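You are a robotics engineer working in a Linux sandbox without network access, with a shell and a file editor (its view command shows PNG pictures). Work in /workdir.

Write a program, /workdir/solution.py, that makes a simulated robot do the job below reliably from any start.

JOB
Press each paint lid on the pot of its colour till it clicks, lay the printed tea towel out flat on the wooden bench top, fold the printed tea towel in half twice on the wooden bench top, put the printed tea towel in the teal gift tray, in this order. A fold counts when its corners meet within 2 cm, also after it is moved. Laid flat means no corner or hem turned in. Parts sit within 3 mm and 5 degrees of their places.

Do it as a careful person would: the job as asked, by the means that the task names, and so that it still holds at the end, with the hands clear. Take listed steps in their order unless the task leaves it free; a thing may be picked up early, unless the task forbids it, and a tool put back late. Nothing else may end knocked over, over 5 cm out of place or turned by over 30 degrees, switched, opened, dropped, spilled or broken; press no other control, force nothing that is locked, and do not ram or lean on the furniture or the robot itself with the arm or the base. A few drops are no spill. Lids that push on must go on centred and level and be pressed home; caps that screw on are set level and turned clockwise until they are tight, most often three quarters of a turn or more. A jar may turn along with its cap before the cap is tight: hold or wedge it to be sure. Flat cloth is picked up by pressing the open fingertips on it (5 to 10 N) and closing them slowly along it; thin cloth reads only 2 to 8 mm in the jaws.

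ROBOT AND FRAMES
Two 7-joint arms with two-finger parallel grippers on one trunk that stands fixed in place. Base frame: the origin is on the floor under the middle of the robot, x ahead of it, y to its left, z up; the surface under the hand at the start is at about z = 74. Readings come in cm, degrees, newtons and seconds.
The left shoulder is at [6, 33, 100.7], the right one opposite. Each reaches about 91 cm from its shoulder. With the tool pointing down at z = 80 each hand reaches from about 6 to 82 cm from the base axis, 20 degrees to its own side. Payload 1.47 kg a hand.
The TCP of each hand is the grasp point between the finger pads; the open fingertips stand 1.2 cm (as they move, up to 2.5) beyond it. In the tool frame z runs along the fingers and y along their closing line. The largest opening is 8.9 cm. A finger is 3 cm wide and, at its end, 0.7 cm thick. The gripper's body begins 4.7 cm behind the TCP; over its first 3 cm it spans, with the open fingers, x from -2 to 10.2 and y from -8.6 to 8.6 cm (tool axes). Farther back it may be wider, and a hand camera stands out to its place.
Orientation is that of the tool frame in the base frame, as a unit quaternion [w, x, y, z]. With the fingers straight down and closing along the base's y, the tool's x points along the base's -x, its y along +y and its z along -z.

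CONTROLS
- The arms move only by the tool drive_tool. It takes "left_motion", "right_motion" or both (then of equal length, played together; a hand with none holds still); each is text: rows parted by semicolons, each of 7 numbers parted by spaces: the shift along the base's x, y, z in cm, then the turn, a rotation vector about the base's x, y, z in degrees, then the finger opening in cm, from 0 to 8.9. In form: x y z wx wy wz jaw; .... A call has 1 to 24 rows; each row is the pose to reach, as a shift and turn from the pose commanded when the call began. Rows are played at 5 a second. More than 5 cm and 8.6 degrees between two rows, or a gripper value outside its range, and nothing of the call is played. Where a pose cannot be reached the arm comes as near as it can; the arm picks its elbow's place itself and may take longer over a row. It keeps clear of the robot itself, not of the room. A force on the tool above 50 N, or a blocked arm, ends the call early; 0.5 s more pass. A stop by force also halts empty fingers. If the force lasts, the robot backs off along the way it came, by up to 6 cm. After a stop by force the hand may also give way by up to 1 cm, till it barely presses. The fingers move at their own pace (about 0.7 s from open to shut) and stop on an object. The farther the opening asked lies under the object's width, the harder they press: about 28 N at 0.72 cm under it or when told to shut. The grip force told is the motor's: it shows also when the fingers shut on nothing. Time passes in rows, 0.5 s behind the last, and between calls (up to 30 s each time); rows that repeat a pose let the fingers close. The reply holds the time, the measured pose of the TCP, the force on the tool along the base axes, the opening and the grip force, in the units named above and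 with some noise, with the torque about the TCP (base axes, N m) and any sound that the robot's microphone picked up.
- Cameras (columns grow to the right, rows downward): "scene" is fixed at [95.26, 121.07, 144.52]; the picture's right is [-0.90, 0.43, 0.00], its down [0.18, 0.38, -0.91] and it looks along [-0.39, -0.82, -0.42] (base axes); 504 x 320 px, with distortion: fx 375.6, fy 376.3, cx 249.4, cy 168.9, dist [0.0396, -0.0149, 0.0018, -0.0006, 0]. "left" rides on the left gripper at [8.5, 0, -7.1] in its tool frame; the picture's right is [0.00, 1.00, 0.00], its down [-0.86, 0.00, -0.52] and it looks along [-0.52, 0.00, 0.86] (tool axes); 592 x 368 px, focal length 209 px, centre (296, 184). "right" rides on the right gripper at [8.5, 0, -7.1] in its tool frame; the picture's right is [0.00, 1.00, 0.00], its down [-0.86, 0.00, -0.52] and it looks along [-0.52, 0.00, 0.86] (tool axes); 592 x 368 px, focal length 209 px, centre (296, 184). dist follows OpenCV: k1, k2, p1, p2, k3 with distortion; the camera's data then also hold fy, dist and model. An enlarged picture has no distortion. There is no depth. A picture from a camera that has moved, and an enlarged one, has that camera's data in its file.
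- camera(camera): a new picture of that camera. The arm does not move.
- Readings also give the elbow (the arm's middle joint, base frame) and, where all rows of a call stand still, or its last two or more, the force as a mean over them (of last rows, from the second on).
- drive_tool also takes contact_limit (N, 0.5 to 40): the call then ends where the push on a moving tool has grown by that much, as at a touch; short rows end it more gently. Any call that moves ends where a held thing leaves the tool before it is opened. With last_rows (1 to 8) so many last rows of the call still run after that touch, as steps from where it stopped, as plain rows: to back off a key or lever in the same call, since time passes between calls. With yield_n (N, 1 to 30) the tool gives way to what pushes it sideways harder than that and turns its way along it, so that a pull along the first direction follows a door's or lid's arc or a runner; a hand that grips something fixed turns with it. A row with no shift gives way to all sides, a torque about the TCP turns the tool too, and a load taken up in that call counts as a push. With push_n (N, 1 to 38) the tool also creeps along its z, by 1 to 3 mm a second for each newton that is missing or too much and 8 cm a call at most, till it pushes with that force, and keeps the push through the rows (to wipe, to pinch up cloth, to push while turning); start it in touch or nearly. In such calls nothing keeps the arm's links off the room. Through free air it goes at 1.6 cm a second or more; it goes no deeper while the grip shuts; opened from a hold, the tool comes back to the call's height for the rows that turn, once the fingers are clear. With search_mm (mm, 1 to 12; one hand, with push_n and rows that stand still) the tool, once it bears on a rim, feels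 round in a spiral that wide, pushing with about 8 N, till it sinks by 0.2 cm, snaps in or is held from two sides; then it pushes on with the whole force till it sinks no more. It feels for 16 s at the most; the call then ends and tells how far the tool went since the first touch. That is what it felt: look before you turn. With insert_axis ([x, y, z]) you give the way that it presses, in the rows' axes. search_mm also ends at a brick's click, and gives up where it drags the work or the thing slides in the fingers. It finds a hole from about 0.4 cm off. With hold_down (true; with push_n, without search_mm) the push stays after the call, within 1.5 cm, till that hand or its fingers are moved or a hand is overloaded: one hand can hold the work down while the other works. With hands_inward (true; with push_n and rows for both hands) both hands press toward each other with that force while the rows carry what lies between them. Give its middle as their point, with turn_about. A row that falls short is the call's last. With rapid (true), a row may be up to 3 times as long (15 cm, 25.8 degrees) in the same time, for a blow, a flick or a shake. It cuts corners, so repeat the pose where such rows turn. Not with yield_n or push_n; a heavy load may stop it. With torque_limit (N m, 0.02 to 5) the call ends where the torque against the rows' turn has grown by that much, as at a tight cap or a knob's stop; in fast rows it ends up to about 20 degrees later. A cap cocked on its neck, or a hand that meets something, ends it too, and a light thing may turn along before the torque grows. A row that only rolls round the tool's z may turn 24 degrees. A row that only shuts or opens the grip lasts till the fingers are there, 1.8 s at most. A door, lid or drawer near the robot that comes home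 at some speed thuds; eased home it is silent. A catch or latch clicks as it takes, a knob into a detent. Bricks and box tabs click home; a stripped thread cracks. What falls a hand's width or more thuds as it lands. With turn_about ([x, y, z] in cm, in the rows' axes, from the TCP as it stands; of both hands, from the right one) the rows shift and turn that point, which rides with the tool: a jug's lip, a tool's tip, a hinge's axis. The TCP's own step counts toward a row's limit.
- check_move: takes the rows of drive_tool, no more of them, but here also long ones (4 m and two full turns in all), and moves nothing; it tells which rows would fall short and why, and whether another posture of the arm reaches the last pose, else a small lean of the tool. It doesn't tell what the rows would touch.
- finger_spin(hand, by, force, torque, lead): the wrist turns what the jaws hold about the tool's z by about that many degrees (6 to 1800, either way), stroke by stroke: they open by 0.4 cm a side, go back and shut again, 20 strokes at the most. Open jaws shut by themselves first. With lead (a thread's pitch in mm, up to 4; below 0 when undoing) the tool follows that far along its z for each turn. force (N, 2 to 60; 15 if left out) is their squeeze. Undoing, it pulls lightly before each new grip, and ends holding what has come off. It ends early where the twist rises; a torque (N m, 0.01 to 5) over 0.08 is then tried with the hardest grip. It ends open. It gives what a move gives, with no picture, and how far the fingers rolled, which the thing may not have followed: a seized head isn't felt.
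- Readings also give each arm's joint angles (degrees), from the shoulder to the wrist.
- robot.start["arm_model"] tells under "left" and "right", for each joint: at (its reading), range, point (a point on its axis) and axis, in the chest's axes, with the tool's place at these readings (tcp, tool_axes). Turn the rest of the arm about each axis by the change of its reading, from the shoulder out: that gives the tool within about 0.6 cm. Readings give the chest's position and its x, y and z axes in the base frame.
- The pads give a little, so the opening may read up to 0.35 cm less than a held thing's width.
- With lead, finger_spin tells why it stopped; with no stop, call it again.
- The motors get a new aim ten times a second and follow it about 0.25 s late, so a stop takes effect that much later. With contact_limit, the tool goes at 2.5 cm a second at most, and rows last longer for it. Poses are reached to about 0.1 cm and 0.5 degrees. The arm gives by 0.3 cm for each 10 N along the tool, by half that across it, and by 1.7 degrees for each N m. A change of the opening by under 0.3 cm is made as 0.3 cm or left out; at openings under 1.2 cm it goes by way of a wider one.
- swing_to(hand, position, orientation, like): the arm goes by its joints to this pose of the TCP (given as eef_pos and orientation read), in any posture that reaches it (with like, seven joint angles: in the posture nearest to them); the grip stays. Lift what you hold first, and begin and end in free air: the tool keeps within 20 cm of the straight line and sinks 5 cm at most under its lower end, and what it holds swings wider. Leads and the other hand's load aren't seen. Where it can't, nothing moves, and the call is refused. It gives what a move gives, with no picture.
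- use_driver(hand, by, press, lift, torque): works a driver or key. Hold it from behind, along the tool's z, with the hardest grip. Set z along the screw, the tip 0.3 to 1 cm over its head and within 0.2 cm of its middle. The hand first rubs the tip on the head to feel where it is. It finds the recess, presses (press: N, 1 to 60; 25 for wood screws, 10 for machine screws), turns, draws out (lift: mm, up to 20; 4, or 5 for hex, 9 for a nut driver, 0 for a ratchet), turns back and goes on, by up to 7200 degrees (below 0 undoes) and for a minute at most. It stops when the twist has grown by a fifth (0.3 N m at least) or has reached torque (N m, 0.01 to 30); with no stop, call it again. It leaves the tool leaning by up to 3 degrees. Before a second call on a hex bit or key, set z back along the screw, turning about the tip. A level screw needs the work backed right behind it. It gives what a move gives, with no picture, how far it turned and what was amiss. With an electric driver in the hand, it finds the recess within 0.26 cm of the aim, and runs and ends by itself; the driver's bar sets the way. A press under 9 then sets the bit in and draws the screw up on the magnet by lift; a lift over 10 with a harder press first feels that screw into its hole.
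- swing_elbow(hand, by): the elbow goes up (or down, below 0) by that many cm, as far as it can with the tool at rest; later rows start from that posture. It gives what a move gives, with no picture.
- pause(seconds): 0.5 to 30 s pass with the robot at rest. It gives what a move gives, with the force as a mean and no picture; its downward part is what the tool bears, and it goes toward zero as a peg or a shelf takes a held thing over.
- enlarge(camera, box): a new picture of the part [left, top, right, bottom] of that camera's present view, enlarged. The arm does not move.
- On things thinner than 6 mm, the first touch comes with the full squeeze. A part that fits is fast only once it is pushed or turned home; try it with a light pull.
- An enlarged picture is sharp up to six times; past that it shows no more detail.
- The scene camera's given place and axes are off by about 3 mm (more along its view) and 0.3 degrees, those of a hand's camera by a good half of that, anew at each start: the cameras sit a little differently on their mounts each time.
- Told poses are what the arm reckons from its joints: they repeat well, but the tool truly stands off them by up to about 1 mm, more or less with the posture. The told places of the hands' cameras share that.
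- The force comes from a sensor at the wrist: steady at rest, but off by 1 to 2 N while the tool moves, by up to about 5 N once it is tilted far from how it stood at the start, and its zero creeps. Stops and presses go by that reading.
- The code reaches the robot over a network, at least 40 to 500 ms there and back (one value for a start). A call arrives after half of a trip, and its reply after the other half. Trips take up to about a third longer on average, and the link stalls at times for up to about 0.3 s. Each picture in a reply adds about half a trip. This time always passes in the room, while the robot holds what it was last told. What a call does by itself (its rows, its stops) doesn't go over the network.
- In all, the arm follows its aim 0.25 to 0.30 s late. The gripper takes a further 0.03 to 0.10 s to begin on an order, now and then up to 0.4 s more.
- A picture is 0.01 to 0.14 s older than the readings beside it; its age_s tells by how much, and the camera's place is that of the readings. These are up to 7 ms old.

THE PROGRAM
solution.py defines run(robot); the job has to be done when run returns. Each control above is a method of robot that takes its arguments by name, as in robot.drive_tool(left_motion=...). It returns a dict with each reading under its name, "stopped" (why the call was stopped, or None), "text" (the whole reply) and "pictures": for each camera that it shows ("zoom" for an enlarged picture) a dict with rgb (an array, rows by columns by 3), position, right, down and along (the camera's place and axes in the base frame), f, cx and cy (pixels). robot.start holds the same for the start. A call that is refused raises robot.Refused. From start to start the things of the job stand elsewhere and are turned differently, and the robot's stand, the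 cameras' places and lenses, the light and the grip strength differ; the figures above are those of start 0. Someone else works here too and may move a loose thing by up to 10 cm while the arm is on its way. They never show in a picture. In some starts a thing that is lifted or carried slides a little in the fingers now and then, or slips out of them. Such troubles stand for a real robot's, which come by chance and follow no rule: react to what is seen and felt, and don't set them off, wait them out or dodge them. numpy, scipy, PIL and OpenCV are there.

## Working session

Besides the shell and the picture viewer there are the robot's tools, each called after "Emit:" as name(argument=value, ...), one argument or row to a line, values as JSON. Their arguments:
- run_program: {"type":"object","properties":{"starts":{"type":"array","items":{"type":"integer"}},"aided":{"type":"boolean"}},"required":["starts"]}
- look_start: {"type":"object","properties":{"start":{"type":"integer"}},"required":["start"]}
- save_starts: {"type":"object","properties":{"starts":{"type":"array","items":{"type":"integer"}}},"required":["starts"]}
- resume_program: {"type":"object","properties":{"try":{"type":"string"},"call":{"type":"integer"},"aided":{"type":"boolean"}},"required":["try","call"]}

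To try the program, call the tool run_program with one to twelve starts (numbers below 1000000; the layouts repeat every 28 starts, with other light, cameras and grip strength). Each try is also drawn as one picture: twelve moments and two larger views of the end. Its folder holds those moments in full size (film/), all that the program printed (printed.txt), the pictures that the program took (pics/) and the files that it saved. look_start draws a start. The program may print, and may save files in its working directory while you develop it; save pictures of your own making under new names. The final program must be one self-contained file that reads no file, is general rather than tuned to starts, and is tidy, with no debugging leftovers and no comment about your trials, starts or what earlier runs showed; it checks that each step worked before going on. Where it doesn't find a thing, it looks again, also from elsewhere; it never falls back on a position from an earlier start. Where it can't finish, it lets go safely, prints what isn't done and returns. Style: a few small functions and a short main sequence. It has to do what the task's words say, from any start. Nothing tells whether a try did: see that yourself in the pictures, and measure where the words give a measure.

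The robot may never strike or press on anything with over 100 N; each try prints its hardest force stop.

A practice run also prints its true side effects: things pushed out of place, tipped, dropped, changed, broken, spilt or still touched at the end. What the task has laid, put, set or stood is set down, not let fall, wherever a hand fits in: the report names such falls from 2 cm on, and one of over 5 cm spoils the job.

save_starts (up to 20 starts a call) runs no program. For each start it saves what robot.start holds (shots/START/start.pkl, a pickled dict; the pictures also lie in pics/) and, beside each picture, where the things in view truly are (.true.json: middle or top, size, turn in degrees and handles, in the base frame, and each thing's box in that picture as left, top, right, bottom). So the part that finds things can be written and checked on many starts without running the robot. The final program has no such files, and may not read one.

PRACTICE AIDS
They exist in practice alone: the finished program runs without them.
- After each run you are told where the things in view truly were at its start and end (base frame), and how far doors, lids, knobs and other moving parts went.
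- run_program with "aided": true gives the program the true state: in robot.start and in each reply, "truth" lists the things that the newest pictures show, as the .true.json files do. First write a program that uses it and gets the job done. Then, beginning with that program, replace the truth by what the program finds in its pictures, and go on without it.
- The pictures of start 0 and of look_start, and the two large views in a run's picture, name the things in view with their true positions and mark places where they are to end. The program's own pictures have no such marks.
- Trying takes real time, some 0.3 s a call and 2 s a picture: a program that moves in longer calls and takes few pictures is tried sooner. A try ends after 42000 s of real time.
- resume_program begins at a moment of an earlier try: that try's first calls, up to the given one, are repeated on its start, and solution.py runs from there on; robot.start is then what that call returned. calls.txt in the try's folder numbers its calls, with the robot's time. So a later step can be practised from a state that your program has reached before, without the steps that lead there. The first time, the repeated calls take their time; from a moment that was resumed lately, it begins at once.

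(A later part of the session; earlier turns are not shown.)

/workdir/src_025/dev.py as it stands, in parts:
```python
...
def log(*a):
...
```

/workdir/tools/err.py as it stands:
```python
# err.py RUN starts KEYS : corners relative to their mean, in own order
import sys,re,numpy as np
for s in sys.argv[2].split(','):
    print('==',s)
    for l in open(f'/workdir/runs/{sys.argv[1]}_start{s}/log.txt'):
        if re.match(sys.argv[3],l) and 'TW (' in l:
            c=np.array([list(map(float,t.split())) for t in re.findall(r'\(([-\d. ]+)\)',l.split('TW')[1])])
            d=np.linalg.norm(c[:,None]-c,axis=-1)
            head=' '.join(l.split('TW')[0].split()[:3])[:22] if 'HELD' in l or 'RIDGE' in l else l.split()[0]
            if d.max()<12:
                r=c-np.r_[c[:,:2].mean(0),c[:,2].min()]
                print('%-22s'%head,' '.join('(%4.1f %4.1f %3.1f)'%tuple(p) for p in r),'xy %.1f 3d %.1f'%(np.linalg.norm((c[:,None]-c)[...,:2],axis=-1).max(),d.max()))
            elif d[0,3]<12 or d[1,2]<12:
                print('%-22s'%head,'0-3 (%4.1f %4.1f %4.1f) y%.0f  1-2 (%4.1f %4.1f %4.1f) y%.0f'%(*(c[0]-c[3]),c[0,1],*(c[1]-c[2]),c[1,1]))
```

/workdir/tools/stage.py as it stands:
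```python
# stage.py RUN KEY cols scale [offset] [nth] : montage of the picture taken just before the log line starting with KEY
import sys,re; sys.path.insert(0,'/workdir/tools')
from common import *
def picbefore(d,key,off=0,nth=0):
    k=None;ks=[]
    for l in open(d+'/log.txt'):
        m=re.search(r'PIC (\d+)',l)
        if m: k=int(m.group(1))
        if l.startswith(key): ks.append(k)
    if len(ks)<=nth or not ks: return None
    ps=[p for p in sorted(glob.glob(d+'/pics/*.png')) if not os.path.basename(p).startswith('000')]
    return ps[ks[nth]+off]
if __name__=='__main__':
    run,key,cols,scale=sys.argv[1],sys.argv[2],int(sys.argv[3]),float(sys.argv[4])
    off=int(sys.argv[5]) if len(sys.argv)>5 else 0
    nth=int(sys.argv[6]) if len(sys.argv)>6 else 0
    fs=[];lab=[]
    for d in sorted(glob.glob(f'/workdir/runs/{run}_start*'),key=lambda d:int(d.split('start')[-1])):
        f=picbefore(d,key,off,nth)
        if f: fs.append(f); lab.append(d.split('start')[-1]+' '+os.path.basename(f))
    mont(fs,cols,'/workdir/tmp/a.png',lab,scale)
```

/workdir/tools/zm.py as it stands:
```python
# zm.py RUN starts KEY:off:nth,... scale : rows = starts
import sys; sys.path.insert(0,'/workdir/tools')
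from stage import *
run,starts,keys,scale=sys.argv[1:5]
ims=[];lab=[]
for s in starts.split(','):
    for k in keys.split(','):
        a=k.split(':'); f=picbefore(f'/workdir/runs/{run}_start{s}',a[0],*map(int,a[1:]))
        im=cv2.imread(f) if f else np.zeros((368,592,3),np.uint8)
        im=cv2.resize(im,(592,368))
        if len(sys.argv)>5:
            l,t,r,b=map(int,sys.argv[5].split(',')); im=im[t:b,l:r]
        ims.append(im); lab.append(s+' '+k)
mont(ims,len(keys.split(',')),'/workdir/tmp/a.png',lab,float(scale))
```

```bash
cd /workdir && python tools/err.py 013 1,13,18,2,20,24,25,27,32,4,53,7 "HELD|TAILS|LAID" | cut -c1-130; grep -n "^def lay_edge" -A14 src_013/cloth.py; sed -n 1,16p src_013/cloth.py; for s in 1 24 25 20 4 53 32; do grep "^TAILS 2" -B4 -A3 runs/013_start$s/log.txt | grep -v PIC | sed 's/F\[[^]]*\]//g; s/j7=[-0-9]*//g' | cut -c1-200 | sed -n 2,5p; done
```

```text
== 1
== 13
== 18
== 2
== 20
== 24
== 25
== 27
== 32
== 4
== 53
== 7
306:def lay_edge(bot, middle, height, span, yaws, across, out, reach=level_reach):
307-    """Brings the held edge down there, moving outward, and lets it go."""
308-    goal = abreast(middle - out * HEM, height + 0.25, span, yaws, across, reach)
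309-    carry(bot, *({h: p + vec(*(-back * out), rise, 0, 0, 0) for h, p in goal.items()} for back, rise in ((2, 3), (0, 1.2), (0, 0.4), (0, 0))), step=2.5)
310-    release(bot, dict.fromkeys(HANDS, out))
311-
312-
313-def comb_out(bot, bench, yaws, span):
314-    """Hangs the towel in front of the bench and draws it up over the edge, away from the robot."""
315-    start, end = vec(bench.edge - 5, bench.lane), vec(max(bench.edge + 4.5, 27) + LONG, bench.lane)
316-    end[1] += np.clip(2 * (norm(end + (-HEM, SPAN / 2) - SHOULDER["left"][:2]) - 81.5), 0, 8)
317-    carry(bot, abreast(start + (15, 2), 30, span - 1, {h: (bot.pose(h)[3] + yaws[h]) / 2 for h in HANDS}), abreast(start, LONG + 2, span, yaws))
318-    bot.look("scene"); log("HANG", TW())
319-    carry(bot, *(abreast(xy, z, span, yaws) for xy, z in ((start, LONG - 10), (start + (31, 0), 7), (end - (8, 0), 4))), step=3.8)
320-    lay_edge(bot, end, 0.6, span, yaws, Y, X, lambda h, p: reachable(h, p, 63.2))


X, Y = np.eye(2)
FACING = {"left": 270.0, "right": 90.0}
CROSSWISE = {"left": 180.0, "right": 90.0}
IN_FILE = {"left": 270.0, "right": 270.0}
BITE, GAP, HEM, INSET, LAYER = 3.0, 1.2, 2.4, 1.5, 0.13
SPAN = SHORT - 2 * INSET
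Bite = collections.namedtuple("Bite", "xy out yaw")
Edge = collections.namedtuple("Edge", "across side yaws insets layers length")
NEAR_EDGE = Edge(Y, -1, FACING, {"left": INSET, "right": INSET}, 1, LONG)
LOOSE_EDGE = NEAR_EDGE._replace(insets={"left": 2.5, "right": 2.5})
LEFT_EDGE = Edge(X, -1, IN_FILE, {"left": 1.8, "right": 4.0}, 2, SHORT)
RIGHT_EDGE = Edge(X, 1, IN_FILE, {"left": 2.0, "right": 4.0}, 4, SHORT / 2)
BITES = {1: (3.0, 3.4, 3.8), 2: (3.2, 4.0, 2.8), 4: (3.6, 4.6, 3.0)}
TILT = 1.0
#199 [3578] t=363.7  l n=12 [57.3, -8.51, 80.99, 180.0, 0.34, 0.0]  w0.29  | r n=12 [38.2, -8.63, 80.96, 179.89, -0.11, 0.34]  w0.19  |   ['stops so far: 1, the hardest at 56 N']
TAILS 2 [59.06, -17.0] [34.2, -17.0] [59.96, -17.3] [35.2, -20.0] 19.06 TW [[58.0, -8.5, 82.0], [59.9, -16.8, 74.1], [59.3, -16.8, 75.1], [56.5, -8.5, 83.4]] 0.29 top 83.4
#202 [3603] t=366.1  l n=7 [57.97, -15.06, 74.85, 186.07, 0.0, 0.0]  w0.24  | r n=7 [39.03, -17.2, 74.92, 185.96, 0.11, 0.12]  w0.19  |   ['stops so far: 1, the hardest at 56 N']
#203 [3617] t=367.9  l n=9 [58.09, -17.33, 75.4, 186.07, 0.11, 0.01]  w1.37  | r n=9 [39.25, -19.89, 74.95, 186.42, 0.11, 0.12]  w1.39  |   ['left hand out of reach, approached as far as the arm can: 
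#116 [1800] t=224.3  l n=13 [54.89, -8.59, 80.95, 179.89, 0.23, 0.34]  w0.23  | r n=13 [35.43, -8.64, 80.98, 179.89, 0.0, 0.23]  w0.20  |   
TAILS 2 [56.63, -17.0] [31.4, -17.0] [57.33, -18.5] [32.5, -18.2] 19.43 TW [[57.2, -18.1, 74.8], [56.2, -8.6, 81.7], [54.9, -8.6, 82.3], [56.7, -16.8, 74.6]] 0.3 top 82.4
#119 [1838] t=227.6  l n=7 [55.74, -16.19, 75.14, 179.54, -0.12, -0.34]  w0.23  | r n=7 [36.34, -15.88, 74.8, 179.54, 0.11, -0.46]  w0.23  |   
#120 [1869] t=230.3  l n=9 [55.74, -18.79, 80.59, 179.43, -0.12, -0.23]  w1.37  | r n=9 [36.26, -18.49, 80.25, 179.66, -0.0, -0.23]  w1.40  |   
#105 [1611] t=177.5  l n=11 [56.3, -8.58, 81.04, 180.0, 0.23, -0.11]  w0.23  | r n=11 [38.53, -8.58, 81.0, 179.66, 0.11, -0.11]  w1.16  |   
TAILS 2 [58.08, -17.0] [34.57, -17.0] [58.08, -17.7] [34.3, -17.5] 17.71 TW [[58.5, -17.4, 75.9], [59.0, -8.9, 83.5], [58.3, -8.6, 81.9], [58.2, -17.6, 74.6]] 0.28 top 83.5
#108 [1640] t=179.8  l n=7 [56.47, -15.37, 75.54, 179.54, 0.69, -0.35]  w0.29  | r n=7 [38.5, -15.12, 74.78, 179.66, -0.0, -0.11]  w1.19  |   
#109 [1662] t=182.4  l n=9 [56.11, -17.89, 80.37, 179.66, 0.23, -0.0]  w1.36  | r n=9 [38.44, -17.84, 80.29, 179.66, -0.11, 0.34]  w1.39  |   
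#155 [2825] t=288.1  l n=12 [53.69, -8.6, 80.95, 179.89, 0.11, -0.0]  w0.61  | r n=12 [36.22, -8.66, 81.0, 180.23, -0.0, 0.23]  w0.32  |   
TAILS 2 [55.51, -17.0] [32.17, -17.0] [56.91, -16.5] [32.57, -18.0] 17.54 TW [[56.3, -8.2, 82.7], [56.5, -16.4, 74.1], [56.9, -16.0, 74.1], [55.5, -8.4, 81.3]] 0.27 top 82.7
#158 [2863] t=290.7  l n=7 [54.54, -14.42, 75.09, 183.32, 0.01, -0.23]  w0.64  | r n=7 [37.06, -15.22, 74.95, 183.32, 0.34, 0.24]  w0.32  |   
#159 [2893] t=294.0  l n=9 [54.56, -16.99, 80.21, 183.44, -0.23, -0.12]  w1.41  | r n=9 [37.04, -17.92, 80.25, 183.44, 0.23, -0.11]  w1.34  |   
#147 [2807] t=312.7  l n=13 [53.14, -8.53, 80.96, 180.23, -0.12, 0.23]  w0.28  | r n=13 [35.04, -8.57, 81.04, 180.0, 0.0, 0.34]  w0.48  |   
TAILS 2 [54.89, -17.0] [31.01, -17.0] [53.49, -16.9] [29.0, -16.8] 18.08 TW [[53.8, -16.5, 75.5], [54.8, -8.5, 82.6], [54.4, -8.4, 81.0], [53.9, -16.8, 74.1]] 0.26 top 82.6
#150 [2859] t=316.5  l n=7 [51.38, -14.51, 74.82, 179.66, -0.11, 0.0]  w0.28  | r n=7 [33.31, -14.43, 74.86, 179.54, 0.46, -0.12]  w0.52  |   
#151 [2889] t=320.1  l n=9 [51.39, -17.21, 80.23, 179.54, 0.23, -0.0]  w1.36  | r n=9 [33.24, -17.11, 80.3, 179.66, -0.12, -0.23]  w1.44  |   
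```

```bash
cd /workdir && python - <<'E'
import re,json,numpy as np,glob
for d in sorted(glob.glob('runs/013_start*')):
    L=[l for l in open(d+'/log.txt') if re.match('HELD|TAILS|LAID',l) and '[[' in l]
    k=[i for i,l in enumerate(L) if l.startswith('LAID 1')]
    if not k: continue
    print('==',d)
    for l in L[k[0]:k[0]+5]:
        c=np.array(json.loads(re.search(r'\[\[.*\]\]',l.split('TW')[1]).group(0)))-(0,0,74)
        print('%-24s'%' '.join(l.split('[')[0].split()[:5]),' '.join('(%5.1f %5.1f %3.1f)'%tuple(p) for p in c))
        if l.startswith('LAID 2'): break
E
python tools/zm.py 013 24,25,20,4,53 "Z_up2:-1:0,TAILS 2:-1:0,LAID 2:-1:0" 0.6
```

```text
== runs/013_start1
LAID 1                   ( 59.2   8.1 0.7) ( 59.4 -26.5 0.1) ( 58.7 -26.6 1.0) ( 57.9   8.3 1.0)
HELD 2 True 0.29 0.19    ( 58.0   2.0 8.0) ( 59.4 -26.3 0.1) ( 58.7 -26.4 1.1) ( 56.6   2.0 9.4)
TAILS 2                  ( 58.0  -8.5 8.0) ( 59.9 -16.8 0.1) ( 59.3 -16.8 1.1) ( 56.5  -8.5 9.4)
LAID 2                   ( 58.7 -16.8 1.2) ( 60.0 -17.7 0.1) ( 59.3 -17.7 0.6) ( 57.9 -20.7 0.5)
== runs/013_start13
LAID 1                   ( 56.5 -16.9 0.8) ( 54.0  17.7 0.4) ( 54.7  17.6 0.6) ( 55.7 -16.5 1.6)
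HELD 2 True 0.35 0.29    ( 56.5 -16.9 0.8) ( 53.0  11.6 6.4) ( 53.6  10.6 8.3) ( 55.7 -16.5 1.6)
TAILS 2                  ( 56.5 -16.6 0.8) ( 54.1  -7.5 6.4) ( 54.7  -8.5 8.4) ( 55.7 -16.1 1.6)
LAID 2                   ( 56.6 -18.1 0.2) ( 54.1 -15.1 2.4) ( 56.3 -18.3 1.2) ( 56.0 -18.6 1.1)
== runs/013_start2
LAID 1                   ( 54.1 -39.1 2.0) ( 54.2  -4.2 1.8) ( 55.1  -4.8 1.2) ( 54.8 -39.1 1.1)
HELD 2 True 0.35 0.94    ( 54.0 -39.0 2.0) ( 53.3 -11.0 8.7) ( 54.5 -11.1 6.8) ( 54.6 -39.0 1.1)
TAILS 2                  ( 56.4 -19.6 1.9) ( 54.1 -12.5 8.7) ( 55.3 -12.6 6.8) ( 56.8 -19.7 1.0)
LAID 2                   ( 57.6 -21.7 1.1) ( 56.4 -26.0 0.2) ( 57.6 -22.6 2.4) ( 57.4 -21.7 0.4)
== runs/013_start20
LAID 1                   ( 54.4   8.6 2.1) ( 56.3 -25.8 0.1) ( 56.7 -25.4 0.1) ( 54.6   9.0 0.8)
HELD 2 True 0.61 0.32    ( 55.1   4.1 8.8) ( 56.5 -25.2 0.1) ( 56.8 -24.8 0.1) ( 54.3   3.8 7.4)
TAILS 2                  ( 56.3  -8.2 8.7) ( 56.5 -16.4 0.1) ( 56.9 -16.0 0.1) ( 55.5  -8.4 7.3)
LAID 2                   ( 57.7 -17.8 0.1) ( 56.5 -16.6 0.1) ( 56.9 -16.0 0.1) ( 56.5 -17.0 1.1)
== runs/013_start24
LAID 1                   ( 56.4 -29.7 0.7) ( 56.1   5.3 0.6) ( 55.5   4.9 0.5) ( 55.6 -28.7 0.5)
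HELD 2 True 0.23 0.2     ( 56.3 -29.7 0.7) ( 55.5  -0.6 7.7) ( 54.1  -0.5 8.4) ( 55.6 -28.7 0.5)
TAILS 2                  ( 57.2 -18.1 0.8) ( 56.2  -8.6 7.7) ( 54.9  -8.6 8.3) ( 56.7 -16.8 0.6)
LAID 2                   ( 57.2 -19.5 0.3) ( 58.1 -16.3 0.9) ( 55.9 -18.5 1.3) ( 56.9 -18.7 0.4)
== runs/013_start25
LAID 1                   ( 58.5 -17.9 1.9) ( 57.7  16.9 1.7) ( 58.3  15.7 0.1) ( 58.3 -18.0 0.6)
HELD 2 True 0.23 1.16    ( 58.5 -17.6 1.9) ( 58.8  10.4 9.5) ( 58.1  10.7 7.9) ( 58.3 -17.8 0.6)
TAILS 2                  ( 58.5 -17.4 1.9) ( 59.0  -8.9 9.5) ( 58.3  -8.6 7.9) ( 58.2 -17.6 0.6)
LAID 2                   ( 59.5 -17.8 0.3) ( 59.0 -19.7 0.2) ( 58.9 -16.6 0.6) ( 58.5 -17.9 0.1)
== runs/013_start27
LAID 1                   ( 57.5 -29.1 2.0) ( 57.6   5.7 2.1) ( 58.8   5.7 0.1) ( 58.1 -28.7 0.9)
HELD 2 True 0.19 0.59    ( 57.5 -29.0 1.9) ( 58.4   0.0 7.8) ( 55.4   5.7 0.1) ( 57.8 -28.6 0.9)
TAILS 2                  ( 55.4 -18.3 1.9) ( 58.3  -8.6 7.9) ( 43.8   3.9 0.1) ( 55.8 -17.9 0.9)
LAID 2                   ( 56.5 -18.1 1.2) ( 55.3 -18.5 0.5) ( 43.8  -2.1 2.0) ( 56.2 -17.8 0.3)
== runs/013_start4
LAID 1                   ( 55.1 -30.8 1.6) ( 54.5   3.8 1.8) ( 55.1   3.6 0.4) ( 55.3 -31.0 0.1)
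HELD 2 False 0.2 0.6     ( 54.9 -30.7 1.6) ( 54.5  -2.1 7.9) ( 52.1   3.9 0.1) ( 55.1 -30.9 0.1)
HELD 2 True 0.28 0.48    ( 54.5 -30.5 1.5) ( 54.7  -2.7 8.6) ( 54.2  -2.6 6.9) ( 54.6 -30.7 0.1)
TAILS 2                  ( 53.8 -16.5 1.5) ( 54.8  -8.5 8.6) ( 54.4  -8.4 7.0) ( 53.9 -16.8 0.1)
LAID 2                   ( 54.4 -16.6 0.7) ( 53.0 -18.4 0.4) ( 53.2 -15.6 1.6) ( 53.8 -16.8 0.1)
== runs/013_start7
LAID 1                   ( 56.0 -43.2 1.5) ( 54.7  -8.8 1.5) ( 54.5  -8.5 0.1) ( 55.9 -43.3 0.1)
HELD 2 True 0.68 0.68    ( 55.8 -43.1 1.5) ( 53.5 -15.6 8.7) ( 53.5 -15.2 6.5) ( 55.6 -43.2 0.1)
TAILS 2                  ( 56.4 -25.1 1.5) ( 54.2 -17.7 8.7) ( 54.2 -17.8 6.5) ( 56.2 -25.2 0.1)
LAID 2                   ( 56.7 -25.2 0.8) ( 55.5 -26.8 1.6) ( 55.4 -25.6 1.1) ( 56.2 -25.4 0.1)
```

View /workdir/tmp/a.png

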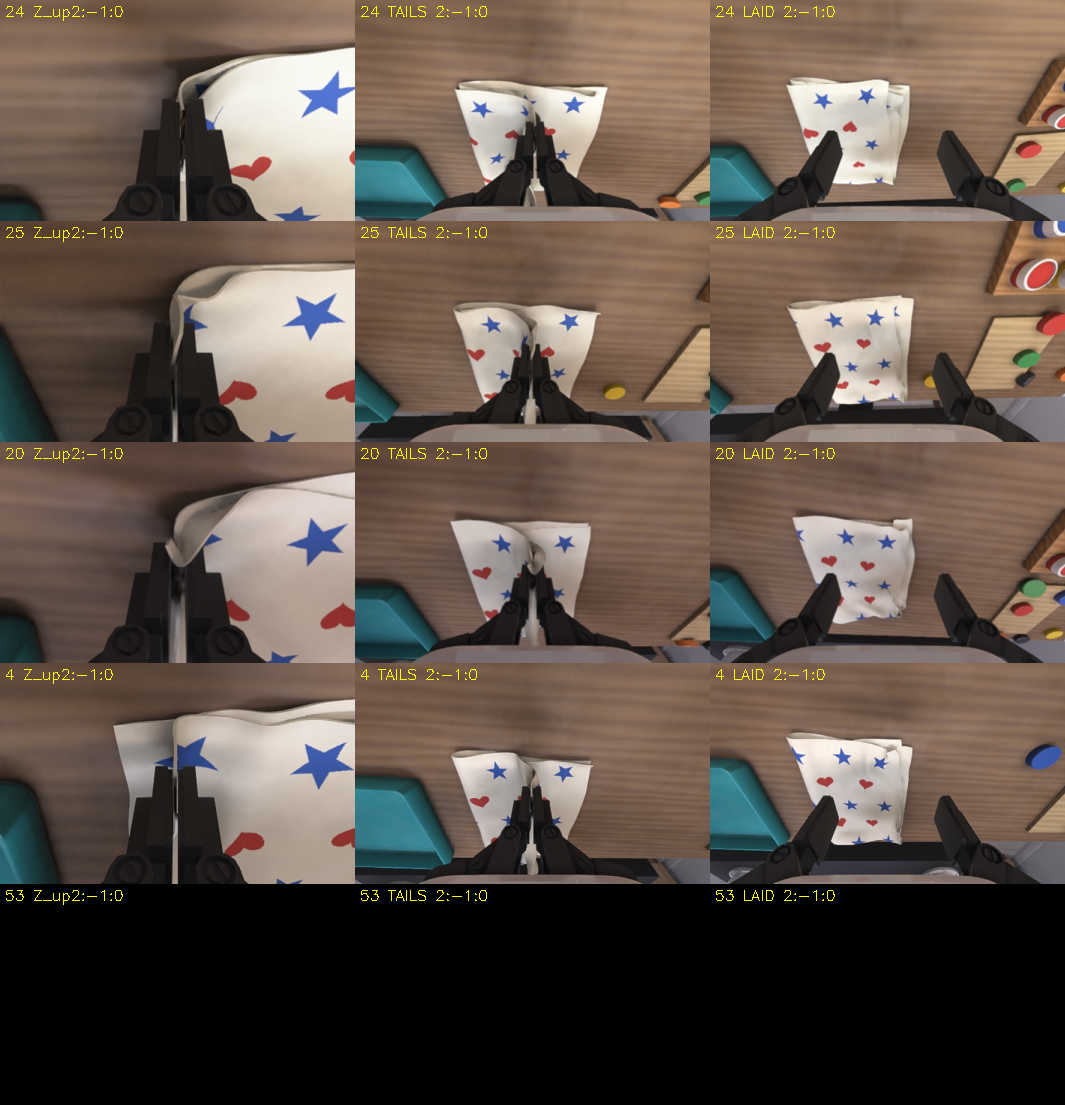

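```bash
cd /workdir && ls && wc -l src/*.py
```

```text
pics
runs
shots
solution.py
src
src_012
src_013
src_019
src_021
src_022
src_025
start0
tmp
tools
   176 src/base.py
   486 src/cloth.py
   129 src/clothsee.py
    61 src/dev.py
    31 src/devcloth.py
    83 src/dry.py
    17 src/e1.py
    57 src/e10.py
   115 src/e11.py
   114 src/e12.py
   119 src/e13.py
   152 src/e14.py
   121 src/e15.py
    10 src/e16.py
    19 src/e17.py
    35 src/e18.py
     9 src/e19.py
    18 src/e2.py
   132 src/e3.py
   167 src/e4.py
   107 src/e5.py
    22 src/e6.py
    26 src/e7.py
   289 src/e8.py
    35 src/e9.py
    58 src/geom.py
   163 src/lids.py
    92 src/lidsee.py
  2843 total
```

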